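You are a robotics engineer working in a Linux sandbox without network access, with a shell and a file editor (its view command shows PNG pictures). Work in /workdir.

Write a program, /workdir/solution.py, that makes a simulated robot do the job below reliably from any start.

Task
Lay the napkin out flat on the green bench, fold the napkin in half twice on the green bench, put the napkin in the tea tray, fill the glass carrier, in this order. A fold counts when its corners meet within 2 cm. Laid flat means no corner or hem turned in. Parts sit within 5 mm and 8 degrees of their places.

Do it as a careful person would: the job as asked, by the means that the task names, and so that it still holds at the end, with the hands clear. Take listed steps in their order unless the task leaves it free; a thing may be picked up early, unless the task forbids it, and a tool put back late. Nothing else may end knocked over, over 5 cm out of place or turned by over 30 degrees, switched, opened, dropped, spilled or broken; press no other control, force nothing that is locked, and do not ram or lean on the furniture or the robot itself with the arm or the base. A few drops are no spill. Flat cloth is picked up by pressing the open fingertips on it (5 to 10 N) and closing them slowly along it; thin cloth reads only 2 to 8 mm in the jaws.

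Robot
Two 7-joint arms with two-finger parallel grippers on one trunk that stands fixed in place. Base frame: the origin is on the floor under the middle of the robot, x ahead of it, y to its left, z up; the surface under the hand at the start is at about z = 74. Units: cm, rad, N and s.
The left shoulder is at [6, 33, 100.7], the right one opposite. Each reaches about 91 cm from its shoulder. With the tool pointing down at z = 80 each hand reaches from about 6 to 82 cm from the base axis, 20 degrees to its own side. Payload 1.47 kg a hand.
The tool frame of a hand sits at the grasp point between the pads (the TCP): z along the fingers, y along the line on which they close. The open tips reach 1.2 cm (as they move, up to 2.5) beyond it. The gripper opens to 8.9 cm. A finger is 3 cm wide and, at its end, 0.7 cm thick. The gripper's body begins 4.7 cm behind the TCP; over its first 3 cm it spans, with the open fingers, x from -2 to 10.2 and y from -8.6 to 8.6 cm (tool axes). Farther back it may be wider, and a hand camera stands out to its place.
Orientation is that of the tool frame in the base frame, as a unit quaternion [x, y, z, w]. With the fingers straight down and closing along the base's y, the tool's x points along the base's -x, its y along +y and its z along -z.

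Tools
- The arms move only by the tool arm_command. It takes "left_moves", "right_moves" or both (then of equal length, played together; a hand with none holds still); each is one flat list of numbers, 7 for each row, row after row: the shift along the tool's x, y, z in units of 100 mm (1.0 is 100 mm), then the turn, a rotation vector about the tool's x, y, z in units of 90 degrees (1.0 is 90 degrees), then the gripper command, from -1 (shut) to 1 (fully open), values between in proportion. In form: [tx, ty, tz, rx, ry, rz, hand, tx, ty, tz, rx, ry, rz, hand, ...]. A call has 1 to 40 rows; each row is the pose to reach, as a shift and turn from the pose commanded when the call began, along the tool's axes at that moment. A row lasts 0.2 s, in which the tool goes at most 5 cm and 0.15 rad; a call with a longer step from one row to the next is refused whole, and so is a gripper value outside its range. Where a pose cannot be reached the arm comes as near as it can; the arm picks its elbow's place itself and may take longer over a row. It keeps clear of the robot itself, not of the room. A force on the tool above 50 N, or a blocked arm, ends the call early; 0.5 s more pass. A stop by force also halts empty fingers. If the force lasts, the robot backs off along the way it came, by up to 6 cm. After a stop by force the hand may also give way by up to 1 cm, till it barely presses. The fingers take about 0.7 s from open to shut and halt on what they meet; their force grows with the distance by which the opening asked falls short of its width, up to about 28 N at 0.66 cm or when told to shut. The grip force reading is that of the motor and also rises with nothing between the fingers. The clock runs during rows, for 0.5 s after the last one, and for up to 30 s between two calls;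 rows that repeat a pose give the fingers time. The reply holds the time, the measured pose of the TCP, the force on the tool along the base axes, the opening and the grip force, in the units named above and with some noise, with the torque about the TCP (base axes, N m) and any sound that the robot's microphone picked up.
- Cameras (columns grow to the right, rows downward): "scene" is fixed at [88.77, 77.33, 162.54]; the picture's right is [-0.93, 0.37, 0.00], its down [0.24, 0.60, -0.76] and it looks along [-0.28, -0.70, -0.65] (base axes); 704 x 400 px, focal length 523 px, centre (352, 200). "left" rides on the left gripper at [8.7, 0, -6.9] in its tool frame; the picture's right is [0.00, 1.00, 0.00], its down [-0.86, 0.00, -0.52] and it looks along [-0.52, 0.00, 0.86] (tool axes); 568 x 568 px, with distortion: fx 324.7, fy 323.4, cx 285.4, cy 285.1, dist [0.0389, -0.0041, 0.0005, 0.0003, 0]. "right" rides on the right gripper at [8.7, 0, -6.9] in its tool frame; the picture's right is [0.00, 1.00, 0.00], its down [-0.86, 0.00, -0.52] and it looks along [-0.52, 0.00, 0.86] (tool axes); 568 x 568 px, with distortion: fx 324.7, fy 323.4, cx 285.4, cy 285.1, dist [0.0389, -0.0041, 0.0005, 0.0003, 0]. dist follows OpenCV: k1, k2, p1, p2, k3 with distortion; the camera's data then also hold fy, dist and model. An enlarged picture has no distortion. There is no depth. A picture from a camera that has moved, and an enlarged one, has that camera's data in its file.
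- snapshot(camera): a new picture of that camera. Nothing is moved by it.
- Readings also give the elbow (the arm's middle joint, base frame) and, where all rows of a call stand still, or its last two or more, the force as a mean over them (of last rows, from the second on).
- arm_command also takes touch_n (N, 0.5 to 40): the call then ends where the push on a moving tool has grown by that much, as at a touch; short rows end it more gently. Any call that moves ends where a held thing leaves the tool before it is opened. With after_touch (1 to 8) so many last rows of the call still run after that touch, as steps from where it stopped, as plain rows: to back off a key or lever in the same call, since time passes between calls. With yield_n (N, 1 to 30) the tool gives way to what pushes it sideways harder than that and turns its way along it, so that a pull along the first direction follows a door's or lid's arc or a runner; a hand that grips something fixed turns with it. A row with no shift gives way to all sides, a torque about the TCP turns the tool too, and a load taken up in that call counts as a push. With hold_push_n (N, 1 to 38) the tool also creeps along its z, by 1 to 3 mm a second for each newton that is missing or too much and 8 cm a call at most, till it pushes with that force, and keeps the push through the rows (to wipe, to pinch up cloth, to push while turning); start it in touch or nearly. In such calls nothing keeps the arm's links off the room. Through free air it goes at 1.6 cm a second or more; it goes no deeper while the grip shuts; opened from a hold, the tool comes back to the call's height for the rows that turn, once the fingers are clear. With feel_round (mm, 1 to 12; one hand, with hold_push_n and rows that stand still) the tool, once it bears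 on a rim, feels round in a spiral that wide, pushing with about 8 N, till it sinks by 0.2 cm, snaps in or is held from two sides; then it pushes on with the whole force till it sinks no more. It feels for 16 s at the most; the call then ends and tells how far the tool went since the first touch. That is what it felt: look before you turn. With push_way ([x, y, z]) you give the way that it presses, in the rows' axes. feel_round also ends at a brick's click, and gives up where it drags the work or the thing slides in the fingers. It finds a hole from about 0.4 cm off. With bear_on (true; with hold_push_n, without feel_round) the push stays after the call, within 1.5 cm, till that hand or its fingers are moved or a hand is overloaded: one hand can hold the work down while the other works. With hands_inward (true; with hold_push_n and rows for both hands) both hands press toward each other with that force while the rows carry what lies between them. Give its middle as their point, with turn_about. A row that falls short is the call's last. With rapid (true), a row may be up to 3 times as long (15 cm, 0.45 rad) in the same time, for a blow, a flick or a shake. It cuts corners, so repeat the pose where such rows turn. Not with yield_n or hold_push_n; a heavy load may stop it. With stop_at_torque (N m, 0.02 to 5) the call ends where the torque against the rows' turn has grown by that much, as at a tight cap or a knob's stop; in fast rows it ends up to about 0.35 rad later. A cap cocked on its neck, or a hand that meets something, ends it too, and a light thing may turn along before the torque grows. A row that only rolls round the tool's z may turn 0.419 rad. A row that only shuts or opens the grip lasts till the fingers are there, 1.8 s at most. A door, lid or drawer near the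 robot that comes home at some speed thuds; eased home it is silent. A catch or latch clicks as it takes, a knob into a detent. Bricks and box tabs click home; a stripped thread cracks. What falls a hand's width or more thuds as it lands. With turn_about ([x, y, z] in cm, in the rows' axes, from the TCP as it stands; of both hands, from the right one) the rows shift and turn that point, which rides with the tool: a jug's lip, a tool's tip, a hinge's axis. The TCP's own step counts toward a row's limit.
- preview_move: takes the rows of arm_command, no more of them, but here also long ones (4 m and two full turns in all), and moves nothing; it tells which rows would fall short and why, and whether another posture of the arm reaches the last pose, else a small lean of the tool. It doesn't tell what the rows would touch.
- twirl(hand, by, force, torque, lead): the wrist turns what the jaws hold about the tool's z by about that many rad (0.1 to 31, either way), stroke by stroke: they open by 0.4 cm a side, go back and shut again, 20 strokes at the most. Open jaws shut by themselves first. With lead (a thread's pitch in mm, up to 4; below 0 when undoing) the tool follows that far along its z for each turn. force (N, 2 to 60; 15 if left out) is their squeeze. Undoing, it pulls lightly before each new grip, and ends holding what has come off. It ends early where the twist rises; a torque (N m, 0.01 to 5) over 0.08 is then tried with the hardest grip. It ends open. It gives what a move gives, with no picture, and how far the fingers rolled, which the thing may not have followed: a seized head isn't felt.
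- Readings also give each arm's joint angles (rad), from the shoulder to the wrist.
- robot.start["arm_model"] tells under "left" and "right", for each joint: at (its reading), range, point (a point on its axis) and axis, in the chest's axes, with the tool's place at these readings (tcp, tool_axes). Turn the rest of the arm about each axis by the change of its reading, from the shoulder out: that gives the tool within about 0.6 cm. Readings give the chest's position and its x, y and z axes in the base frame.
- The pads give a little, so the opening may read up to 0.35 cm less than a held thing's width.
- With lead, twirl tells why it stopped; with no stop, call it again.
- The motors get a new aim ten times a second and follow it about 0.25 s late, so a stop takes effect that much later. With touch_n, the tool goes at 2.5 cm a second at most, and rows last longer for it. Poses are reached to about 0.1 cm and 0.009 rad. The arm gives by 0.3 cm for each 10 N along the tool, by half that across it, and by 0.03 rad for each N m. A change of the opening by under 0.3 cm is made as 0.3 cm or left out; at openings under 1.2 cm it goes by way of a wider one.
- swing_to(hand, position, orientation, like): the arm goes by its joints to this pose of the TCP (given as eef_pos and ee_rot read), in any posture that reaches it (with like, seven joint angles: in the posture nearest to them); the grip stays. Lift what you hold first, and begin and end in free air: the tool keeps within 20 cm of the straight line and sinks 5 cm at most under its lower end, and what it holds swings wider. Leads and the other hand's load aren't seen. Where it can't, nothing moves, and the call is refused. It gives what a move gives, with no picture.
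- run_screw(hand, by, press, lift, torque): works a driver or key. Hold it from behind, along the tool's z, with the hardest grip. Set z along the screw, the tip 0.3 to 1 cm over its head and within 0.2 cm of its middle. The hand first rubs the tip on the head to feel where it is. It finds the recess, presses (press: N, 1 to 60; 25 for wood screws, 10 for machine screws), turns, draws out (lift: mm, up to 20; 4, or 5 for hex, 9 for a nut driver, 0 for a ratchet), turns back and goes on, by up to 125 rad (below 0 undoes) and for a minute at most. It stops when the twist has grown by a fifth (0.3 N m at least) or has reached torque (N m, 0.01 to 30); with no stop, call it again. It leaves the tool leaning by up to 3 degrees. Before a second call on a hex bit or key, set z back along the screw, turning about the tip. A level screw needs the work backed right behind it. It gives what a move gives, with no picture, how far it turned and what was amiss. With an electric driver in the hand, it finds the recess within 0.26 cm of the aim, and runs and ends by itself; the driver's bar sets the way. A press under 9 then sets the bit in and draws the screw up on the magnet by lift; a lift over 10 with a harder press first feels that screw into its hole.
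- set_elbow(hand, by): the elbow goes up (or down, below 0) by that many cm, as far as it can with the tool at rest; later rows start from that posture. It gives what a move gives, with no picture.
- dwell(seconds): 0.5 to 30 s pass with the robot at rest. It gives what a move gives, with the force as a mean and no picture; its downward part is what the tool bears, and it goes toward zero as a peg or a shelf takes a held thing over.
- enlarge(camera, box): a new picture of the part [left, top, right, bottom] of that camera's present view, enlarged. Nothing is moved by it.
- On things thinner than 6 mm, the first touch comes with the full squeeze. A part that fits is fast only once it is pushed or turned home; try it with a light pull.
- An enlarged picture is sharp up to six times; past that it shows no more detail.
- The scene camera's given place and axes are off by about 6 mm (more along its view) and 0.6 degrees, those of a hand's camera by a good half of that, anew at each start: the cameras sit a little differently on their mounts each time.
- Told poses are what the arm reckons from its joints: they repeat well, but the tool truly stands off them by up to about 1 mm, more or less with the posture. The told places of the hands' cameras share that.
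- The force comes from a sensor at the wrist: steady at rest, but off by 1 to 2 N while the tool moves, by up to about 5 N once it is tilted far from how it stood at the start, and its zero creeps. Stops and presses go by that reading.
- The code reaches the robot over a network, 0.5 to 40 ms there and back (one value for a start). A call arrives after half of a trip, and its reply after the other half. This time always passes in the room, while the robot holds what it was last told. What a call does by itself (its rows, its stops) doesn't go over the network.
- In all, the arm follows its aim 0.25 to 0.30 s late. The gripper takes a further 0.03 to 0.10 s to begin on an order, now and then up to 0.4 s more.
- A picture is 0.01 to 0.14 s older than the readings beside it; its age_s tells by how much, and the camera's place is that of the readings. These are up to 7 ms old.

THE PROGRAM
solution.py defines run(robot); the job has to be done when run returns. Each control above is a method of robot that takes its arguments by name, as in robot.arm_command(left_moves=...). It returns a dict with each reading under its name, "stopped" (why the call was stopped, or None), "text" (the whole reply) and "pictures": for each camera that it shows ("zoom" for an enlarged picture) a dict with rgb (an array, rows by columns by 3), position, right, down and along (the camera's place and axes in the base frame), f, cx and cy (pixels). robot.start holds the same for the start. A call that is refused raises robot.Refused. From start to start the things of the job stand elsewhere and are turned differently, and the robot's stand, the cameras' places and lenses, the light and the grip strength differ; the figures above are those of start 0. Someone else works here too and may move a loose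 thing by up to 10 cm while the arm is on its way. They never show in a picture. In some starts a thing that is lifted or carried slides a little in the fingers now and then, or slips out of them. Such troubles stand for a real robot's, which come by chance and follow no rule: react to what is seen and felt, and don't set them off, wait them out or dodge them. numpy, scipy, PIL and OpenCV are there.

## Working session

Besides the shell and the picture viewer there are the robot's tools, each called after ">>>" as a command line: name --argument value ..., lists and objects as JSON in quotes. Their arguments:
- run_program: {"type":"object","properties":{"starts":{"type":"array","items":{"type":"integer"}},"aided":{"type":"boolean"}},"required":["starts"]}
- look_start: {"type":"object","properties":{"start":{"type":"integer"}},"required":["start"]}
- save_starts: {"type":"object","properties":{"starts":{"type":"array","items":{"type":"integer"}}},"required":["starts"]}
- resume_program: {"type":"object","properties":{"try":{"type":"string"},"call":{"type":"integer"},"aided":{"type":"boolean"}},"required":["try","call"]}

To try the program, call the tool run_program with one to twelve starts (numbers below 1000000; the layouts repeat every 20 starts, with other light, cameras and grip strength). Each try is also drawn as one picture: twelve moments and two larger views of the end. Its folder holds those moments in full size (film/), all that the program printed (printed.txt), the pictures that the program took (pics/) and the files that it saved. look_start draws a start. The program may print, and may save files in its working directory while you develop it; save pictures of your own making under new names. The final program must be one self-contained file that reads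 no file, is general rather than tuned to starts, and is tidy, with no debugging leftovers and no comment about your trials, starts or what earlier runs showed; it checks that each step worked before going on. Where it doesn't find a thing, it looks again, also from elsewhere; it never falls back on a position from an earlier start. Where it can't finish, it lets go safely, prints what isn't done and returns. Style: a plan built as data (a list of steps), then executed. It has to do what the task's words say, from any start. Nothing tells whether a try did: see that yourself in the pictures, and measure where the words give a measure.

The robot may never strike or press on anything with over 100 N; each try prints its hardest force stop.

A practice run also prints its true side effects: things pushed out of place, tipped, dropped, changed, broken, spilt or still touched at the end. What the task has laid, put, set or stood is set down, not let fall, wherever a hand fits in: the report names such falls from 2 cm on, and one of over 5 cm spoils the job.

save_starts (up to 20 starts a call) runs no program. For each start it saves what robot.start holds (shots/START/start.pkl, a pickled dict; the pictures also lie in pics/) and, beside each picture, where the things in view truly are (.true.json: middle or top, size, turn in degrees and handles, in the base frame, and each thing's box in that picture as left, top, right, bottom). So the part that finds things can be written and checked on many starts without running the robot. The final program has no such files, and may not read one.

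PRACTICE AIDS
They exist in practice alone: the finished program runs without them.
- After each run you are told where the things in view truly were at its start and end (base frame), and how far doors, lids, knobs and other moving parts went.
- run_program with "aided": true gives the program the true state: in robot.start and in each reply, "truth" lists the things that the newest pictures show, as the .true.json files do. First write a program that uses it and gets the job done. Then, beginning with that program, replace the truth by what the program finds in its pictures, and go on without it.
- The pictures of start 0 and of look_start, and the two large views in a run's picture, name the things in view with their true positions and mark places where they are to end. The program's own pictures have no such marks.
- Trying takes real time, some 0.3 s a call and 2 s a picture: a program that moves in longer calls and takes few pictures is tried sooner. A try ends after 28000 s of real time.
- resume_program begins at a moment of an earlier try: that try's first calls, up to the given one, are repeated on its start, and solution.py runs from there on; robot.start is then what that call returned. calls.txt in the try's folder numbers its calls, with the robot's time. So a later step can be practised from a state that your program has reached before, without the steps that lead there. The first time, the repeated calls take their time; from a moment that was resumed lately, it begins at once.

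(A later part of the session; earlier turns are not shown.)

```bash
cd /workdir; cat parts/p7_pinch.py; cat parts/pb_plan.py
```

```text
# ---------------------------------------------------------------- pinching cloth
PINCH = 3.2                         # opening of the jaws for a pinch at a corner: a wider pleat turns the hem in
SPREAD = 0.6                        # the jaws open this much wider to draw the pleat flat again
ALONG, INSIDE = 2.2, 1.6            # the middle of that pinch: along one hem, and in from it
LEANS = sorted(range(-42, 43, 7), key=abs)


@dataclass(eq=False)
class Hold:
    """How a hand takes the napkin: its pose with the open fingertips on the cloth."""
    pose: Pose
    cost: float = 0.0
    tip: Tip = None
    way: float = None       # heading of the finger that moves; None if both close on the middle
    trail: float = 0.0      # how far the fingers lean back along the cloth as they lay it down

    @property
    def pleat(self):
        return self.pose.grip / 2

    def outward(self, pose):
        """The way in which the moving finger opens when the hand is at a pose."""
        return np.zeros(2) if self.way is None else unit(self.way + pose.yaw - self.pose.yaw)

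    def with_jaws(self, pose, grip):
        """A pose with the jaws opened or shut."""
        return pose.but(xy=pose.xy + self.outward(pose) * (grip - pose.grip) / 2, grip=grip)

    def raking(self, pose, grip):
        """A pose with the jaws opened or shut and the fingertips as high as before."""
        return self.with_jaws(pose, grip).raised(tip_length(grip) - tip_length(pose.grip))

    def carried_to(self, pose):
        """The hold after the shut hand has carried it to a pose."""
        turn, pose = pose.yaw - self.pose.yaw, self.with_jaws(pose, self.pose.grip)
        tip = replace(self.tip, xy=pose.tip[:2] + turned(self.tip.xy - self.pose.tip[:2], turn),
                      hems=tuple(hem + turn for hem in self.tip.hems))
        return Hold(pose, 0.0, tip, self.way + turn)


class Fingers:
    """Pinches pleats in the napkin, and lets them go again."""

    def __init__(self, arms, bench):
        self.arms, self.bench = arms, bench

    def pressing(self, hand, xy, yaw, grip, leans=LEANS, play=2.0):
        """The most upright hold, if any, with both fingertips on the bench or in the tray and room for the hand."""
        posts, holds, tray = self.bench.posts(), [], self.bench.tray
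        fingers = xy + np.linspace(-0.5, 0.5, 5)[:, None] * (grip + 1.4) * unit(yaw + 90)
        outside = square_distance(fingers, tray[:2], tray[2], TRAY_HALF)
        if outside.min() < 0 and outside.max() > -1:
            return None
        yaw = bearing(hand, xy) + (yaw - bearing(hand, xy)) % 360
        for lean in leans:
            pose = Pose(0, 0, 0, yaw, *(lean * unit(yaw)), grip).over(0, self.bench.surface(xy)).tip_at(xy)
            ends = [pose.but(xy=pose.xy + side * play * unit(yaw + 90)) for side in (1, -1)]
            if len(holds) < 3 and all(within_reach(hand, end) for end in ends + [pose.over(6)]):
                room = min(clearance(pose, posts), distance_from(posts, arm_points(hand, pose)) - 4.5)
                holds.append(Hold(pose, abs(lean) / 20 + 2 * max(0.0, 1.0 - room) if room > 0.25 else np.inf))
        best = min(holds, key=lambda hold: hold.cost, default=None)
        return best if best and np.isfinite(best.cost) else None

    def options(self, hand, tip):
        """The ways for a hand to pinch a tip, with the jaws closing along one of its hems."""
        holds, wider = [], 0.0 if tip.is_corner or tip.missing is not None else 1.3
        for side, turn in itertools.product((0, 1), (90, 270)):
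            hem = tip.hems[side]
            xy = tip.xy + (ALONG + 0.8 * wider) * unit(hem) + INSIDE * unit(hem + 90 - 180 * side)
            hold = self.pressing(hand, xy, hem + 180 + turn, PINCH + wider)
            if hold:
                cost = hold.cost + abs(hold.pose.yaw - 150) / 400 + 2 * tip.cramped[side]
                holds.append(Hold(hold.pose, cost, tip, hem + 180))
        return holds

    def aim(self, hand, hold):
        """The hold corrected by a close look, or None if the cloth is no longer there."""
        if hold.tip.shared is not None:     # the outline may be that of a lower layer
            return hold
        cloth = Cloth(Map(self.arms.look(hand), hold.tip.xy, 12, BENCH + 0.2, cell=0.06))
        trace_cloth(cloth, "aim", [hold.tip.xy, hold.pose.tip[:2]])  # DBG
        if not cloth.found:
            return None
        tips = [tip for tip in cloth.tips() if tip.is_corner
                and norm(tip.xy - hold.tip.xy) < (2.5 if tip.match > 0.9 else 1.2)]
        places = np.array([tip.xy for tip in tips]) if tips else cloth.outline
        shift = places[norm(places - hold.tip.xy).argmin()] - hold.tip.xy
        trace("   aim", hand, shift, [round(t.match, 2) for t in tips])  # DBG
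        if norm(shift) > 2.5:
            return None
        if not tips:        # an edge that stands off the bench shows aside
            shift = shift * (0.0 if hold.tip.is_corner else 0.5)
        aimed = replace(hold, tip=replace(hold.tip, xy=hold.tip.xy + shift),
                        pose=hold.pose.but(xy=hold.pose.xy + shift))
        return aimed if clearance(aimed.pose, self.bench.posts()) > 0.15 else hold

    def approach(self, holds):
        """Bring the hands over their holds."""
        return self.arms.travel({hand: hold.pose.over(5.5) for hand, hold in holds.items()})

    def touch_down(self, poses, thickness=0.05):
        """Set the fingertips on the cloth. Returns the poses that the hands then have, or None."""
        if self.arms.move({hand: pose.raised(1.4) for hand, pose in poses.items()},
                          {**{hand: pose.raised(thickness) for hand, pose in poses.items()}, "step": 0.5}):
            return None
        return {hand: self.arms.pose(hand) for hand in poses}

    def pinch(self, holds):
        """Press the fingertips on the cloth, close them and lift a little. Returns the holds that took."""
        arms, down = self.arms, self.touch_down({hand: hold.pose for hand, hold in holds.items()})
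        if down:
            shut = {hand: holds[hand].with_jaws(pose, 0.0) for hand, pose in down.items()}
            arms.move({**down, "rows": 3}, {**shut, "rows": 4}, hold_push_n=7)
        arms.move({hand: arms.pose(hand).raised(2.5) for hand in holds}, step=1.5)
        trace("   lifted", [arms.width(h) for h in holds])  # DBG
        return self.still_held(holds, 0.1)

    def gather(self, holds):
        """Pinch several layers at once. The jaws shut off the bench, or they would squeeze the lowest one out."""
        arms, down = self.arms, self.touch_down({hand: hold.pose for hand, hold in holds.items()}, 0.25)
        if down:
            arms.move(*({hand: holds[hand].raking(pose, between(pose.grip, 1.8, share)) for hand, pose in down.items()}
                        for share in (0, 0, 0, 0.15, 0.3, 0.45, 0.6, 0.8, 1, 1)), hold_push_n=9)
            trace_gaps("   gathered %s" % [(arms.width(h), arms.force(h)[2]) for h in holds])  # DBG
            arms.move({hand: arms.pose(hand).raised(0.5 + 0.03 * arms.force(hand)[2]) for hand in holds})
            arms.move({hand: arms.pose(hand).but(grip=0.0).over(0.4, self.bench.surface(hold.pose.tip[:2]))
                       for hand, hold in holds.items()})
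            trace_gaps("   shut %s" % [arms.width(h) for h in holds])  # DBG
        return self.still_held(holds)

    def still_held(self, holds, least=0.07):
        """The holds that are firm. The other hands open, lest a thread of the cloth goes along with them."""
        arms = self.arms
        weak = {hand: arms.pose(hand).but(grip=2.0) for hand in holds
                if arms.grip[hand] == 0 and arms.width(hand) <= least}
        if weak:
            arms.move({**weak, "rows": 2})
        return {hand: hold for hand, hold in holds.items() if arms.holds(hand)}

    def iron(self, holds, pull=0.0):
        """Press the pleats on the bench and open the fingers on them, which draws them flat; then pull."""
        arms = self.arms
        arms.move({hand: arms.pose(hand).over(0.1, self.bench.surface(arms.pose(hand).tip[:2])) for hand in holds},
                  step=0.8)
        down = {hand: arms.pose(hand) for hand in holds}
        spread = {hand: hold.with_jaws(down[hand], hold.pose.grip + SPREAD).but(z=down[hand].z - 0.25)
                  for hand, hold in holds.items()}
        pulled = {hand: pose.but(xy=pose.xy + pull * holds[hand].outward(pose)) for hand, pose in spread.items()}
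        arms.move({**down, "rows": 2}, {**spread, "rows": 4}, {**pulled, "step": 0.9}, hold_push_n=4)
        trace("   ironed", [(arms.pose(h).z, arms.force(h)) for h in holds])  # DBG
        arms.move({hand: arms.pose(hand).over(5) for hand in holds}, step=2.0)

    def wipe(self, hand, hold):
        """Hold the cloth down with one finger and wipe along it with the other, till the jaws are open."""
        arms, start = self.arms, hold.raking(hold.pose, 1.3)
        if arms.travel({hand: start.over(4)}):
            down = self.touch_down({hand: start})
            if down:
                grips = np.interp(range(13), (2, 11), (start.grip, hold.pose.grip))
                arms.move(*({hand: hold.raking(down[hand], grip)} for grip in grips), hold_push_n=6)
            arms.move({hand: arms.pose(hand).raised(3)}, step=1.5)

    def stroke(self, strokes, push=4.0):
        """Press shut fingers on the cloth and slide it, each hand from one place to another."""
        poses = {}
        for hand, (start, end) in strokes.items():
            holds = [self.pressing(hand, start, yaw, 0.0) for yaw in range(0, 360, 30)]
            holds = [hold for hold in holds if hold and clearance(hold.pose.tip_at(end), self.bench.posts()) > 0.25]
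            if holds:
                poses[hand] = min(holds, key=lambda hold: hold.cost + abs(hold.pose.yaw - 150) / 100).pose
        trace("   stroke", {h: (strokes[h][1] - strokes[h][0], p.numbers[3:6]) for h, p in poses.items()})  # DBG
        arms = self.arms
        if poses and arms.travel({hand: pose.over(4) for hand, pose in poses.items()}):
            down = self.touch_down(poses)
            if down:
                arms.move({**down, "rows": 3}, {**{hand: pose.tip_at(strokes[hand][1]) for hand, pose in down.items()},
                                                "step": 0.8}, hold_push_n=push)
                trace("   stroked", [arms.force(h) for h in poses])  # DBG
            arms.move({hand: arms.pose(hand).raised(3) for hand in poses}, step=1.5)

    def give_up(self):
        """Lower whatever cloth is still held as far as there is room, and let it go."""
        arms, low = self.arms, {}
        for hand in filter(arms.holds, HANDS):
            pose, posts = arms.pose(hand), self.bench.posts()
            low[hand] = next((pose.over(height) for height in (1, 3, 6, 10, 15)
                              if clearance(pose.over(height).but(grip=3), posts) > 1), pose)
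        if low:
            arms.move(low, step=3.0)
        self.still_held(dict.fromkeys(HANDS), least=OPEN)


# ---------------------------------------------------------------- the plan
@dataclass
class Step:
    """A part of the job. Its check returns what is amiss, if anything."""
    name: str
    act: object
    check: object = None
    back_to: str = None     # the step to begin again with when it goes wrong; by default itself
    tries: int = 3
    undo: object = None     # what is done first if its check finds something amiss


def make_plan(spreader, folder, loader):
    room = "make room for the napkin"
    return [Step(room, loader.make_room),
            Step("lay the napkin out flat", spreader.lay_flat, None, room),
            Step("fold the napkin in half", folder.fold_once, folder.check_strip, room, 10, folder.open_strip),
            Step("fold the napkin in half again", folder.fold_again, folder.check_stack, room, 10, folder.open_stack),
            Step("put the napkin in the tray", folder.put_in_tray, folder.check_stack, room, 6, folder.open_stack),
            *(Step(f"stand glass {number} in the carrier", loader.load_glass) for number in (1, 2, 3, 4))]


def execute(plan, bench, let_go):
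    """Do the steps in order, going back where one fails. Returns what is not done."""
    names, amiss, index = [step.name for step in plan], {}, 0
    while index < len(plan):
        step = plan[index]
        try:
            if not bench.known:
                bench.survey()
            step.act()
            amiss[step.name], stuck = step.check and step.check(), False
            if amiss[step.name] and step.undo and step.tries > 1:
                step.undo()
        except (Failure, bench.arms.robot.Refused) as failure:
            amiss[step.name], stuck = str(failure), True
            let_go()
            bench.known &= not isinstance(failure, Moved)
        print(f"{step.name}: {amiss[step.name] or 'done'}")
        trace("STEP", step.name, ":", amiss[step.name])  # DBG
        step.tries -= bool(amiss[step.name])
        if DBG["t"] > EXP["until"] and index < 5: step.tries = 0  # DBG
        if amiss[step.name] and step.tries > 0:
            index = names.index(step.back_to or step.name)
        elif stuck:
            break
        else:
            index += 1
    return [name for name in names[:index] if amiss[name]] + names[index:]


def run(robot):
    arms = Arms(robot)
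    bench = Bench(arms)
    spreader, loader = Spreader(arms, bench), Loader(arms, bench)

    def let_go():
        loader.give_up()
        spreader.fingers.give_up()

    undone = execute(make_plan(spreader, Folder(arms, bench, spreader), loader), bench, let_go)
    for hand in HANDS:
        arms.park(hand)
    print("Not done: " + "; ".join(undone) if undone else "The job is done.")
```

```bash
cd /workdir; cat parts/p3_cloth.py
```

```text
# ---------------------------------------------------------------- the napkin in a picture
@dataclass(eq=False)
class Tip:
    """A place on the napkin's outline where a hand could pinch it."""
    xy: np.ndarray
    hems: tuple             # headings of the outline from there, the anticlockwise one first
    cramped: tuple = (0, 0)  # for each hem, how far the outline strays from it where a pinch would be
    match: float = 0.0      # how well the checks there fit a corner of the napkin
    stripes: tuple = (0, 0)  # for each hem of that corner, 1 if it carries a stripe
    due: np.ndarray = None  # at a spread napkin's corner, where its hems would meet
    missing: float = None   # and how far the cloth stays short of that
    shared: int = None      # at a folded napkin's corner, the hem that leads to the other corner to be taken

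    @property
    def is_corner(self):
        return self.match > 0.78

    @property
    def doubt(self):
        """0 for a clean corner of the napkin, more for one that is rumpled or turned in."""
        return min(4.0, 15 * max(0.0, 0.93 - self.match)) + 2 * max(0.0, (self.missing or 0.0) - 0.5)

    @property
    def opening(self):
        return (self.hems[1] - self.hems[0]) % 360

    @property
    def outward(self):
        return self.hems[0] + self.opening / 2 + 180


@dataclass
class Weave:
    """Tells where the points of a smooth layer of the napkin lie, from the crossings of its stripes."""
    fit: RBFInterpolator
    found: np.ndarray       # the crossings that were found, in cm along the stripes
    origin: np.ndarray = None

    @property
    def is_complete(self):
        return len(self.found) >= 95 and np.allclose(np.ptp(self.found, axis=0), 9 * CHECK)

    @property
    def margins(self):
        """With the origin in the napkin's middle: how far its far and left hems lie beyond their last stripes."""
        return self.origin + NAPKIN / 2 - self.found.max(0)

    @property
    def corners(self):
        return self.at(square(0, 0, NAPKIN / 2))

    @property
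    def skew(self):
        """By how much the diagonal from near left is longer than the other."""
        return norm(self.corners[0] - self.corners[2]) - norm(self.corners[1] - self.corners[3])

    def at(self, points):
        """The places of points, given in cm along the stripes from the origin, ahead and to the left."""
        return self.fit(self.origin + np.reshape(points, (-1, 2))).reshape(np.shape(points))


class Cloth:
    """The napkin as one map shows it: its mask, outline and tips."""

    def __init__(self, chart, front=0.0):
        self.chart = chart
        warm = (chart.blur(chart.pale, 0.08) > 0.065) & (chart.blur(chart.red - chart.blue, 0.08) > 0.04)
        red = chart.blur(chart.red, 0.15)
        dots = (red > 0.34) & (red - chart.blur(red, 1.0) > 0.08) & (chart.light > -1.2) & chart.seen
        mask = warm & (chart.light > -1.1) & chart.seen & (chart.grid[..., 0] > front)
        mask = ndimage.binary_opening(mask & (chart.distance(dots) < 4.0), iterations=2)
        self.mask = largest_patch(mask, dots)
        self.area = self.mask.sum() * chart.cell ** 2
        self.found = self.area > 25 and dots[self.mask].mean() > 0.02
        if self.found:
            self.centre = chart.grid[self.mask].mean(0)
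            self.outline = chart.outline(self.mask)
            fingers = (chart.light < -0.9) & (chart.blur(chart.blue - chart.red, 0.2) < 0.25)
            hidden = np.pad(~chart.seen[1:-1, 1:-1], 1, constant_values=True)
            hidden |= ndimage.binary_opening(fingers & ~self.mask, iterations=round(0.6 / chart.cell))
            self.whole = chart.distance(hidden)[self.mask].min() > 0.4

    def tips(self):
        """The pointed places of the outline."""
        line = self.outline
        ahead, behind = np.roll(line, -16, 0) - line, np.roll(line, 16, 0) - line
        angle = (heading(behind) - heading(ahead)) % 360
        sharpest = angle == ndimage.minimum_filter1d(angle, 21, mode="wrap")
        return [self.tip(index) for index in np.flatnonzero(sharpest & (angle < 140))]

    def edges(self):
        """Places all along the outline."""
        return [self.plain_tip(index) for index in range(0, len(self.outline), 30)]

    def corners(self):
        """Where the hems of a spread-out napkin meet or would meet, anticlockwise from near left."""
        line, tips, corners = self.outline, self.tips(), []
        box = cv2.boxPoints(cv2.minAreaRect(line.astype(np.float32)))
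        for way in sorted(heading(box - box.mean(0)), key=lambda way: (way - 90) % 360):
            index = (line @ unit(way)).argmax()
            arms = [line[(index + side * np.arange(45, 125)) % len(line)] for side in (1, -1)]
            ways = np.array([arm[40:].mean(0) - arm[:40].mean(0) for arm in arms])
            point = crossing(arms[0].mean(0), ways[0], arms[1].mean(0), ways[1])
            tip = min(tips, key=lambda tip: norm(tip.xy - point) - 2 * tip.match, default=None)
            missing = max(0.0, (point - line[index]) @ unit(way))
            if tip is None or (not tip.is_corner and missing > 1.0) or norm(tip.xy - point) > 3:
                tip = self.plain_tip(norm(line - point).argmin())
            if tip.match < 0.85 and missing < 1.6:
                tip = replace(tip, xy=point, cramped=(0, 0))
            hems = tip.hems if tip.match > 0.9 else tuple(heading(ways))
            corners.append(replace(tip, hems=hems, due=point, missing=missing))
        return corners

    def worst_corner(self):
        """That corner of a spread-out napkin which is most turned in, judged by the weave if it shows."""
        tips = self.corners()
        if self.weave:
            tips = [replace(tip, due=due, missing=norm(self.outline - due).min() - 0.6 * (tip.match > 0.9))
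                    for tip, due in zip(tips, self.weave.corners)]
        return max(tips, key=lambda tip: tip.missing)

    def checks(self, way, inset=0.0):
        """The checks of the top layer, followed outward from the middle; None if they are not regular."""
        red = self.chart.blur(self.chart.red, 0.3)
        peaks = (red == ndimage.maximum_filter(red, round(2.2 / self.chart.cell))) & (red > 0.3)
        dots = cKDTree(self.chart.grid[peaks & (self.chart.distance(~self.mask) > inset)])
        if dots.n < 12:
            return None
        steps = CHECK * np.mgrid[-6:7, -6:7].reshape(2, -1).T
        places = dots.data[dots.query(self.centre)[1]] + steps @ unit(self.frame(way)[1] + np.array([0, 90]))
        for ring in (1, 2, 3, 4, 5, 6, 6, 6):
            gap, index = dots.query(places)
            near = (gap < 1.1) & (np.abs(steps).max(1) < (ring + 0.5) * CHECK)
            if near.sum() < 7:
                return None
            fit = RBFInterpolator(steps[near], dots.data[index[near]], smoothing=5)
            places = fit(steps)
        return Weave(fit, steps[near])

    @cached_property
    def weave(self):
        """The weave of a spread-out napkin, with the origin in its middle; None if it is not all in sight."""
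        weave = self.checks(0)
        if weave is None or not weave.is_complete:
            return None
        # Of two opposite hems, one carries a stripe.
        middles = square((weave.found.min(0) + weave.found.max(0)) / 2, 0, (CHECK - STRIPE) / 2)
        return replace(weave, origin=middles[norm(weave.fit(middles) - self.centre).argmin()])

    def top_layer(self, way, margins, size):
        """The weave of a folded napkin's top layer, with the origin in the corner ahead and to the left."""
        weave = self.checks(way, 1.8)
        if weave is None:
            return None
        middle = weave.found.mean(0)
        place = weave.fit(middle[None])[0]
        rough = middle + size - [self.depth(place, self.frame(way)[1] + turn) for turn in (180, 270)]
        return replace(weave, origin=rough + wrap(margins - rough, CHECK))

    def frame(self, way):
        """The middle, the turn (near to way) and the two sizes of the napkin, taken as a rectangle."""
        turn = way + wrap(cv2.minAreaRect(self.outline.astype(np.float32))[2] - way, 90)
        axes = unit(turn + np.array([0, 90]))
        low, high = np.percentile(self.outline @ axes.T, (9, 91), axis=0)
        return (low + high) / 2 @ axes, turn, high - low

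    def ends_of_side(self, way):
        """The two ends of that side of the napkin which faces a way, the right one first."""
        middle, turn, size = self.frame(way)
        axes, ends = unit(turn + np.array([0, 90])), []
        for side in (-1, 1):
            local = (self.outline - middle) @ axes.T * (1, side)
            short = size / 2 - local
            ahead, aside = (np.median(local[(np.abs(short[:, 1 - k] - 3.5) < 2) & (local[:, k] > 0), k]) for k in (0, 1))
            ends.append(middle + (ahead, side * aside) @ axes)
        return np.array(ends)

    def depth(self, point, way):
        """How far the outline lies from a point within it, going one way."""
        local = (self.outline - point) @ unit(way + np.array([0, 90])).T
        return np.median(local[(local[:, 0] > 0) & (np.abs(local[:, 1]) < 4), 0])

    def stray(self):
        """How far corners and hems lie from where the weave of a spread-out napkin puts them."""
        weave = self.weave if self.area > 0.95 * NAPKIN ** 2 else None
        if weave is None:
            return np.inf
        corners = square(0, 0, NAPKIN / 2)
        places = weave.at(np.linspace(corners, np.roll(corners, 1, 0), 30))
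        stray = cKDTree(self.outline).query(places)[0]
        for tip in self.tips():     # a corner that shows all its checks is not turned in
            stray -= 0.6 * (tip.match > 0.9) * (norm(places - tip.xy) < 3)
        trace("   weave", len(weave.found), "area", self.area / NAPKIN ** 2, "corners", stray[0], "hems", stray[3:-3].max(0))  # DBG
        return stray.max()

    def plain_tip(self, index):
        """The tip at an outline point, with the ways that the outline takes from there."""
        line = self.outline
        arms = [line[(index + way * np.arange(4, 64)) % len(line)] - line[index] for way in (1, -1)]
        hems = [heading(arm[20:40].mean(0) - arm[:15].mean(0)) for arm in arms]
        return Tip(line[index], tuple(hems), tuple(np.abs(arm @ unit(hem + 90)).mean()
                                                    for arm, hem in zip(arms, hems)))

    def tip(self, index):
        """Fit the checks beside an outline point to each kind of corner that the napkin has."""
        line = self.outline
        arms = [line[(index + way * np.arange(4, 24)) % len(line)] for way in (1, -1)]
        ways = np.array([arm[10:].mean(0) - arm[:10].mean(0) for arm in arms])
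        ways /= norm(ways)[:, None]
        tip = self.plain_tip(index)
        if not 45 < (heading(ways[1]) - heading(ways[0])) % 360 < 130:
            return tip
        point = crossing(arms[0].mean(0), ways[0], arms[1].mean(0), ways[1])
        if norm(point - tip.xy) < 0.6:
            tip.xy = point
        steps = np.arange(0.2, 3.9, 0.2)
        u, v = (axis.ravel() for axis in np.meshgrid(steps, steps))
        u, v = u[u + v < 6.0], v[u + v < 6.0]
        sides = [np.array([scale * unit(heading(way) + turn) for scale in (0.78, 0.9, 1.0, 1.08)
                           for turn in (-8, 0, 8)]) for way in ways]
        points = (tip.xy + u[:, None] * sides[0][:, None, None]
                  + v[:, None] * sides[1][None, :, None]).reshape(-1, len(u), 2)
        tone = np.interp(self.chart.sample(self.chart.red, points), (0.15, 0.31, 0.6), (0, 1, 2))
        tone -= tone.mean(1, keepdims=True)
        for first, second in itertools.product((0, 1), repeat=2):
            pattern = stripe_share(u, first) + stripe_share(v, second)
            pattern -= pattern.mean()
            match = (tone @ pattern / (norm(tone) * norm(pattern) + 1e-9)).max()
            if match > tip.match:
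                tip.match, tip.stripes = match, (second, first)
        return tip


def stripe_share(distance, hem_is_striped):
    """1 on a stripe and 0 between stripes, at a distance from a hem."""
    middle = STRIPE / 2 if hem_is_striped else CHECK - STRIPE / 2
    return np.clip((STRIPE / 2 - np.abs(wrap(distance - middle, CHECK))) / 0.3 + 0.5, 0, 1)
```

```bash
cd /workdir; cat parts/p8_napkin.py
```

```text
# ---------------------------------------------------------------- laying the napkin out
BACK = 0.7          # a hand lands this far inward, so that the cloth outside its fingers is not turned under


@dataclass
class Lay:
    """A way to lay the napkin down: the holds, the heading of the drag and the hands' yaws in it."""
    holds: dict
    cost: float
    by_hem: bool = False    # whether the holds are the two ends of one hem
    way: float = None
    yaws: dict = None


def are_neighbours(a, b):
    """Whether two tips look like the two ends of one hem."""
    return (None not in (a.missing, b.missing) or None not in (a.shared, b.shared)
            or a.is_corner and b.is_corner and sum(a.stripes + b.stripes) % 2 == 1
            and 20 < norm(a.xy - b.xy) < NAPKIN + 2.5)


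def shared_hem(tip, other):
    """Which hem of a corner leads to its neighbour: by the stripes, or else by the way that it points."""
    if tip.shared is not None:
        return tip.shared
    if tip.missing is None and sum(tip.stripes) == 1:
        return tip.stripes.index(sum(other.stripes) // 2)
    return min((0, 1), key=lambda side: abs(wrap(heading(other.xy - tip.xy) - tip.hems[side])))


class Spreader:
    """Lifts the napkin by the best corners in sight and drags it down onto the bench, till it lies flat."""

    def __init__(self, arms, bench):
        self.arms, self.bench, self.fingers = arms, bench, Fingers(arms, bench)
        self.held = {}              # the holds that hands still have
        self.failed = []            # the hands and tips of pinches that came to nothing
        self.used = []              # where the hands let go after the last lay by a hem
        self.repeats = 0            # how often in a row that hem was used
        self.flings = 0             # how often the napkin was laid down since it was last let go
        self.touches = []           # what was done to smooth it since then
        self.centre, self.turn = None, 0.0

    def lay_flat(self):
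        self.held, self.touches = self.fingers.still_held(self.held), []
        for attempt in range(70):
            cloth = self.bench.see_napkin("left" if "right" in self.held else "right", whole=not self.held)
            self.centre, self.turn = self.bench.free_spot()
            remedy = self.remedy(cloth, slack=0.9 + 0.02 * max(0, attempt - 20))
            trace("REMEDY", remedy and remedy.__name__, self.touches.count(remedy))  # DBG
            if remedy is None:
                return
            if DBG["t"] > EXP["until"]: break  # DBG
            if remedy == self.lay_anew or self.touches.count(remedy) == 2:
                self.lay_anew(cloth)
            else:
                self.touches.append(remedy)
                remedy(cloth)
        raise Failure("the napkin did not come to lie flat")

    def remedy(self, cloth, slack):
        """What the napkin needs next; None if it lies flat, square and clear of other things."""
        if self.held or cloth.area < 0.88 * NAPKIN ** 2 or cloth.worst_corner().missing > 2.9:
            return self.lay_anew
        trace("   worst", cloth.worst_corner().due, cloth.worst_corner().missing, bool(cloth.weave))  # DBG
        if cloth.worst_corner().missing > slack:
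            return self.unroll
        middle, turn, _ = cloth.frame(0)
        posts = self.bench.posts()
        crowded = (square_distance(posts[:, :2], middle, turn, NAPKIN / 2) < posts[:, 2]).any()
        if crowded and abs((self.centre - middle) @ unit(turn + 90)) > 1.0:
            return self.draw_aside
        if self.square_up not in self.touches or slack < cloth.stray() < 1.5:
            return self.square_up
        if cloth.stray() > slack:
            return self.lay_anew
        trace("   skew", cloth.weave.skew)  # DBG
        return self.unshear if abs(cloth.weave.skew) > 0.6 and self.touches.count(self.unshear) < 2 else None

    def lay_anew(self, cloth):
        """Take the next step toward having the napkin by two corners and laying it down."""
        self.touches = []
        lay = self.cheapest(self.pairs(cloth), cloth)
        if self.held and self.flings < 2 and not (lay and lay.by_hem):
            self.lay_by_one()
        elif lay and self.flings < 7 and all(lay.holds.get(hand) is self.held[hand] for hand in self.held):
            self.take_and_lay(lay)
        elif self.held:
            self.let_go(self.held)
        else:
            raise Failure("no part of the napkin is in reach")

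    def unfold(self, cloth, upper, other, aside=None):
        """Lay a folded napkin down open by two corners, after taking the upper one aside if it covers the other."""
        self.centre, self.turn = self.bench.free_spot()
        if aside is not None:
            upper = self.peel(upper, aside)
        lay = upper and self.cheapest([(0.0, upper, other)], cloth)
        if lay and all(lay.holds[hand] is hold for hand, hold in self.held.items()):
            self.take_and_lay(lay)
        self.held = {hand: replace(hold, tip=replace(hold.tip, shared=None)) for hand, hold in self.held.items()}

    def peel(self, tip, aside):
        """Pinch the top layer's corner with the right hand and take it aside. Returns it as it is then, or None."""
        for deeper in (0.0, 1.0, 2.0):
            holds = self.fingers.options("right", replace(tip, xy=tip.xy - deeper * unit(tip.outward)))
            hold = max((hold for hold in holds if hold.way == tip.hems[0] + 180),
                       key=lambda hold: hold.pose.yaw, default=None)
            if hold and self.fingers.approach({"right": hold}) and self.fingers.pinch({"right": hold}):
                self.held = {"right": hold}
                self.arms.move({"right": self.arms.pose("right").over(6)},
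                               {"right": tips_pose("right", aside, 12, hold.pose.yaw - 90)}, step=3.5)
                trace_truth("   peeled")  # DBG
                self.note_holds()
                break
        return self.held["right"].tip if self.held else None

    def let_go(self, hands, pull=0.0):
        self.fingers.iron({hand: self.held.pop(hand) for hand in list(hands)}, pull)
        self.flings *= bool(self.held)

    def note_holds(self):
        self.held = {hand: hold.carried_to(self.arms.pose(hand))
                     for hand, hold in self.fingers.still_held(self.held).items()}

    def take_and_lay(self, lay):
        new = {hand: hold for hand, hold in lay.holds.items() if hand not in self.held}
        self.repeats = self.repeats + 1 if self.is_used(lay.holds) else 1
        reached = self.fingers.approach(new)
        aimed = {hand: self.fingers.aim(hand, hold) if reached else None for hand, hold in new.items()}
        if None not in aimed.values():
            self.held.update(self.fingers.pinch(aimed))
        self.note_holds()
        self.failed += [(hand, hold.tip.xy) for hand, hold in new.items() if hand not in self.held
                        and (aimed[hand] is None or None not in aimed.values())]
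        if len(self.held) == len(lay.holds):
            self.failed, self.used = [], []
            if len(lay.holds) == 1 or not self.lay_by_two(replace(lay, holds=self.held)) and self.held:
                self.lay_by_one()
            self.bench.napkin = self.centre

    def square_up(self, cloth):
        """Press on the corners, two at a time, and draw them out to those of a square."""
        tips = cloth.corners()
        corners = np.array([tip.xy for tip in tips])
        centre = corners.mean(0)
        turn = wrap(heading(corners - centre) - (135, 225, 315, 45)).mean()
        ahead = np.clip((self.centre - centre) @ unit(turn), -5, 5)
        goals = square(centre + ahead * unit(turn), turn, NAPKIN / 2 + 0.3)
        inward = square(0, turn, -1) * [[1.1 if tip.missing < 0.9 else 2.4] for tip in tips]
        for ends, way in [((0, 1), turn + 180), ((3, 2), turn)][::-1 if ahead > 0 else 1]:
            self.fingers.stroke({hand: (corners[end] + inward[end], goals[end] + inward[end] + 0.2 * unit(way))
                                 for hand, end in zip(HANDS, ends)})
            corners, ahead = corners + ahead * unit(turn), 0.0

    def unshear(self, cloth):
        """Draw out the shorter diagonal of the napkin."""
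        corners, skew = cloth.weave.corners, cloth.weave.skew
        ways = unit(heading(corners - corners.mean(0)))
        starts = corners - 4.5 * ways
        self.fingers.stroke({hand: (starts[end], starts[end] + (abs(skew) / 4 + 0.6) * ways[end])
                             for hand, end in zip(HANDS, (3, 1) if skew > 0 else (0, 2))}, 6)

    def unroll(self, cloth):
        """Wipe a corner that is turned in outward."""
        tip = cloth.worst_corner()
        way, length = heading(tip.due - cloth.centre), min(OPEN, 2 * tip.missing + 3.6)
        holds = [(hand, hold) for hand, turn in itertools.product(HANDS, (90, 270))
                 if (hold := self.fingers.pressing(hand, tip.due - length / 2 * unit(way), way + turn, length))]
        if holds:
            hand, hold = min(holds, key=lambda entry: entry[1].cost + abs(entry[1].pose.yaw - 150) / 200
                             + 0.5 * (entry[0] == "left"))
            trace("   wipe", hand, hold.pose.numbers, way)  # DBG
            self.fingers.wipe(hand, replace(hold, way=way))

    def draw_aside(self, cloth):
        """Slide the napkin sideways to its free spot, by two places of the hem that leads."""
        middle, turn, _ = cloth.frame(0)
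        shift = (self.centre - middle) @ unit(turn + 90)
        hand = "left" if shift > 0 else "right"
        for ahead in (9, -9):
            start = middle + ahead * unit(turn) + SIDE[hand] * (NAPKIN / 2 - 3.5) * unit(turn + 90)
            self.fingers.stroke({hand: (start, start + shift * unit(turn + 90))})

    def is_used(self, holds):
        return all(any(norm(hold.tip.xy - place) < 9 for place in self.used) for hold in holds.values())

    def pairs(self, cloth):
        """Pairs of tips to lift the napkin by, each with a price; a tip and None for one hand."""
        own = [hold.tip for hold in self.held.values()]
        tips = own + [tip for tip in cloth.tips() if all(norm(tip.xy - other.xy) > 9 for other in own)]
        if cloth.area > 0.72 * NAPKIN ** 2:
            corners = [next((tip for tip in own if norm(tip.xy - corner.xy) < 7), corner)
                       for corner in cloth.corners()]
            for a, b in zip(corners, np.roll(corners, 1)):
                alike = a.is_corner and b.is_corner and sum(a.stripes + b.stripes) % 2 == 0
                if are_neighbours(a, b):
                    yield a.doubt + b.doubt + 2 * alike + max(0.0, 32 - norm(a.xy - b.xy)) / 2, a, b
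        for a, b in itertools.product([tip for tip in tips if tip.is_corner or tip in own], tips + cloth.edges()):
            apart = norm(a.xy - b.xy)
            if are_neighbours(a, b):
                yield 2 + a.doubt + b.doubt + max(0.0, 32 - apart) / 3, a, b
            elif 25 < apart < 48:
                yield 16 + a.doubt + b.doubt / 2 + max(0.0, 36 - apart) / 3 + b.opening / 30, a, b
        for tip in [] if own else tips + cloth.edges():
            yield 30 + (tip.doubt if tip.is_corner else 20 - norm(tip.xy - cloth.centre) / 3), tip, None

    def cheapest(self, pairs, cloth):
        """The cheapest lay by one of these pairs that the arms can do, or None."""
        best = Lay({}, np.inf)
        for price, a, b in sorted(pairs, key=lambda pair: pair[0]):
            for ends in ((a, b), (b, a)):
                tips = {hand: tip for hand, tip in zip(HANDS, ends) if tip is not None}
                kept = {hand: hold for hand, hold in self.held.items() if tips[hand] is hold.tip}
                cost = price + 4 * ("right" not in tips) + 5 * (len(kept) < len(self.held))
                if b is not None:
                    swing = abs(wrap(heading(ends[0].xy - ends[1].xy) - 90))
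                    cost += swing / 60 if swing < 150 else np.inf
                if cost >= best.cost:
                    continue
                options = [[kept[hand]] if hand in kept else self.fingers.options(hand, tip)
                           for hand, tip in tips.items()]
                lays = [self.priced(dict(zip(tips, holds)), cost, cloth) for holds in itertools.product(*options)]
                for lay in sorted(lays, key=lambda lay: lay.cost):
                    if lay.cost < best.cost and (b is None or self.path(lay)):
                        best = lay
        if best.holds: trace("holds", best.cost, best.way, "hem" if best.by_hem else "any", {h: (k.tip.xy, round(k.tip.match, 2), k.tip.stripes, k.pose.numbers[3:6].round(), round(k.way)) for h, k in best.holds.items()}, best.yaws)  # DBG
        return best if best.holds else None

    def priced(self, holds, cost, cloth):
        """The lay that goes with some holds. Jaws that close across the hem would crease all of it."""
        cost += sum(hold.cost for hold in holds.values())
        cost += sum(6 for hand, place in self.failed if hand in holds and norm(holds[hand].tip.xy - place) < 2)
        # If a hem did not get the napkin open, it may be a fold that only looks like one.
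        cost += (1.5 if cloth.area > 0.93 * NAPKIN ** 2 else 5.0) * self.repeats * self.is_used(holds)
        if len(holds) == 1:
            return Lay(holds, cost)
        left, right = (holds[hand].tip for hand in HANDS)
        across, by_hem = 90 + wrap(heading(left.xy - right.xy) - 90), are_neighbours(left, right)
        inward = (cloth.centre - left.xy) @ unit(across - 90) > 0
        if by_hem and shared_hem(left, right) != shared_hem(right, left):
            inward = shared_hem(left, right) == 0
        way, yaws = self.turn + 180 * inward, {}
        cost += 2.5 * (inward and cloth.area > 0.8 * NAPKIN ** 2)       # the outward drag has the longer run-up
        for hand, tip, other, side in zip(HANDS, (left, right), (right, left), (1, -1)):
            turn = self.turn + 90 - across
            if by_hem:      # the corner's own hem turns into the line between the hands
                turn += wrap(heading(other.xy - tip.xy) - tip.hems[shared_hem(tip, other)])
            wanted = holds[hand].pose.yaw + turn
            limits = bearing(hand, self.centre + 13 * side * unit(self.turn + 90)) + np.array([42, 318])
            yaws[hand] = float(np.clip(wanted, *limits))
            cost += (abs(wanted - yaws[hand]) + abs(wrap(yaws[hand] - self.turn, 180))) / 30 + abs(turn) / 300
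        return Lay(holds, cost, by_hem, way, yaws)

    def path(self, lay, span=None):
        """The stops that lift the napkin by two holds and those that lay it down; None if there is no way."""
        holds, way, line = lay.holds, lay.way, self.turn + 90
        shut = {hand: hold.with_jaws(hold.pose, 0.0) for hand, hold in holds.items()}
        left, right = (shut[hand].tip[:2] for hand in HANDS)
        span = span or float(np.clip(norm(left - right) - 1.0, 20.0, 28.0))
        outside = np.array([turned(holds[hand].tip.xy - shut[hand].tip[:2], lay.yaws[hand] - shut[hand].yaw)
                            for hand in HANDS]) * lay.by_hem
        ahead, aside = np.clip(outside @ unit(way), 1.5, 4.0), -outside.mean(0) @ unit(line)
        length = 30.0 - ahead.mean() if lay.by_hem else 30.0
        offsets = {hand: side * span / 2 * unit(line) + (ahead.mean() - gap) * unit(way)
                   for hand, side, gap in zip(HANDS, (1, -1), ahead)}

        def poses(middle, height, turn=0.0, yaws=lay.yaws):
            return {hand: tips_pose(hand, middle + turned(offset, turn), height, yaws[hand])
                    for hand, offset in offsets.items()}

        for shift in sorted(np.arange(-3, 5, 0.5), key=abs):
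            end = self.centre + (NAPKIN / 2 - ahead.mean()) * unit(way) + (aside - shift) * unit(line)
            landing = {hand: self.landing(hand, holds[hand], end + offsets[hand], lay.yaws[hand]) for hand in holds}
            if None not in landing.values():
                break
        else:
            return None
        run = next((run for run in range(40, 26, -1) if (end - run * unit(way))[0] > 24 and all(
            within_reach(*entry) for entry in poses(end - run * unit(way), length + 3).items())), None)
        if run is None:
            return None
        rise = [{hand: leant_to_reach(hand, pose.over(12)) for hand, pose in shut.items()}]
        for share in (0.33, 0.66, 1):
            rise.append(poses(between((left + right) / 2, self.centre + aside * unit(line), share),
                              min(length + 5, between(18, 1.6 * length, share)),
                              (1 - share) * wrap(heading(left - right) - line),
                              {hand: between(shut[hand].yaw, lay.yaws[hand], share) for hand in holds}))
        # The hanging napkin is swung outward and drawn back fast, so that its lower hem lands trailing.
        swing = ((run, length + 3, max(2, round((run - 14) / 8.5))), (run - 11, length + 2, 1),
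                 (0.6 * run - 1, length - 9, 1), (0.2 * run + 5, 12, 1))
        down = [{**poses(end - rest * unit(way), height), "rows": rows, "step": 14.8}
                for rest, height, rows in swing]
        landed = {hand: pose.over(0.6).but(xy=pose.xy - BACK * holds[hand].outward(pose))
                  for hand, pose in landing.items()}
        down += [{**{hand: pose.over(4) for hand, pose in landing.items()}, "step": 2.5}, {**landed, "step": 1.2}]
        opened = {hand: hold.pose for hand, hold in holds.items()}
        coming = [{**opened, hand: leant_to_reach(hand, opened[hand].over(height))}
                  for hand in HANDS for height in (6, 18) if holds[HANDS[hand == "left"]] in self.held.values()
                  and hand not in self.held]
        if min(gap_between(stop) for stop in [opened, shut, *coming, *rise, down[0], landed]) < 2.0:
            return None
        self.run = run  # DBG
        return rise, down

    def landing(self, hand, hold, xy, yaw):
        """The pose, if any, in which a shut hand can press its pleat on the bench at xy and open."""
        opened = hold.with_jaws(Pose(*xy, 0, yaw, grip=0.0), hold.pose.grip + SPREAD)
        room = self.fingers.pressing(hand, opened.xy, yaw, opened.grip)
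        fits = room and abs(room.pose.yaw - yaw) < 1 and self.bench.surface(xy) == BENCH
        return hold.with_jaws(room.pose, 0.0) if fits else None

    def lay_by_two(self, lay):
        """Let the napkin hang from both hands, draw it taut and drag it down. False if that went wrong."""
        arms, line = self.arms, unit(self.turn + 90)
        path = self.path(lay)
        done = path is not None and not arms.move(*path[0]) and all(map(arms.holds, HANDS))
        if done:
            arms.move({hand: arms.pose(hand).but(xy=arms.pose(hand).xy + 7 * side * line)
                       for hand, side in zip(HANDS, (1, -1))}, step=1.0, touch_n=2.5)
            taut = (arms.pose("left").tip - arms.pose("right").tip)[:2] @ line
            trace("   taut", taut, "run", self.run, [arms.width(h) for h in HANDS])  # DBG
            trace_truth("   hung")  # DBG
            rise, down = self.path(lay, float(np.clip(taut - 0.8, 20.0, 31.0))) or path
            done = not arms.move(rise[-1], *down, fast=True) and all(map(arms.holds, HANDS))
            trace_truth("   laid %s" % [arms.pose(h).tip[:2].round(1) for h in HANDS])  # DBG
        self.note_holds()
        if done and lay.by_hem:
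            self.used = [hold.tip.xy for hold in self.held.values()]
            self.let_go(HANDS, BACK + 0.8)
        elif done:
            best = max(HANDS, key=lambda hand: self.held[hand].tip.match)
            self.flings += 2
            self.let_go([hand for hand in HANDS if hand != best or not self.held[best].tip.is_corner])
        elif len(self.held) == 2:
            self.fingers.give_up()
            self.held = {}
        return done

    def lay_by_one(self):
        """Let the napkin hang from one hand and drag it down slantwise, for the other hand to take."""
        (hand, hold), = self.held.items()
        arms, side = self.arms, SIDE[hand]
        other, length = HANDS[hand == "left"], 43.5
        way = self.turn + 180 - side * (28 if hand == "right" else 12)
        end = self.centre + 13.5 * unit(self.turn + 180) + side * (11 if hand == "right" else 6) * unit(self.turn + 90)
        yaw = hold.pose.yaw + wrap(way - hold.tip.outward + (0, 70, -70)[self.flings % 3])
        yaw = np.clip(yaw, *(bearing(hand, end) + np.array([50, 310])))
        self.flings += 1
        run = next((run for run in range(54, 30, -1)
                    if within_reach(hand, tips_pose(hand, end - run * unit(way), length + 1.5, yaw))), 30)
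        arms.park(other)
        start = arms.pose(hand)
        stopped = arms.move({hand: leant_to_reach(hand, start.but(z=start.z + 12))},
                            {hand: tips_pose(hand, self.centre, length + 4, yaw)}, step=7.0, fast=True)
        down = [{hand: tips_pose(hand, end - rest * unit(way), height, yaw), "step": step} for rest, height, step
                in ((run, length + 1.5, 11), (run / 2 + 2, length / 2 + 3, 11), (6, 6, 11), (0, 4, 2.5))]
        stopped = stopped or arms.move(*down, fast=True)
        trace_truth("   kite %s run %d" % (self.flings, run))  # DBG
        self.note_holds()
        if stopped:
            self.fingers.give_up()
            self.held = {}
```

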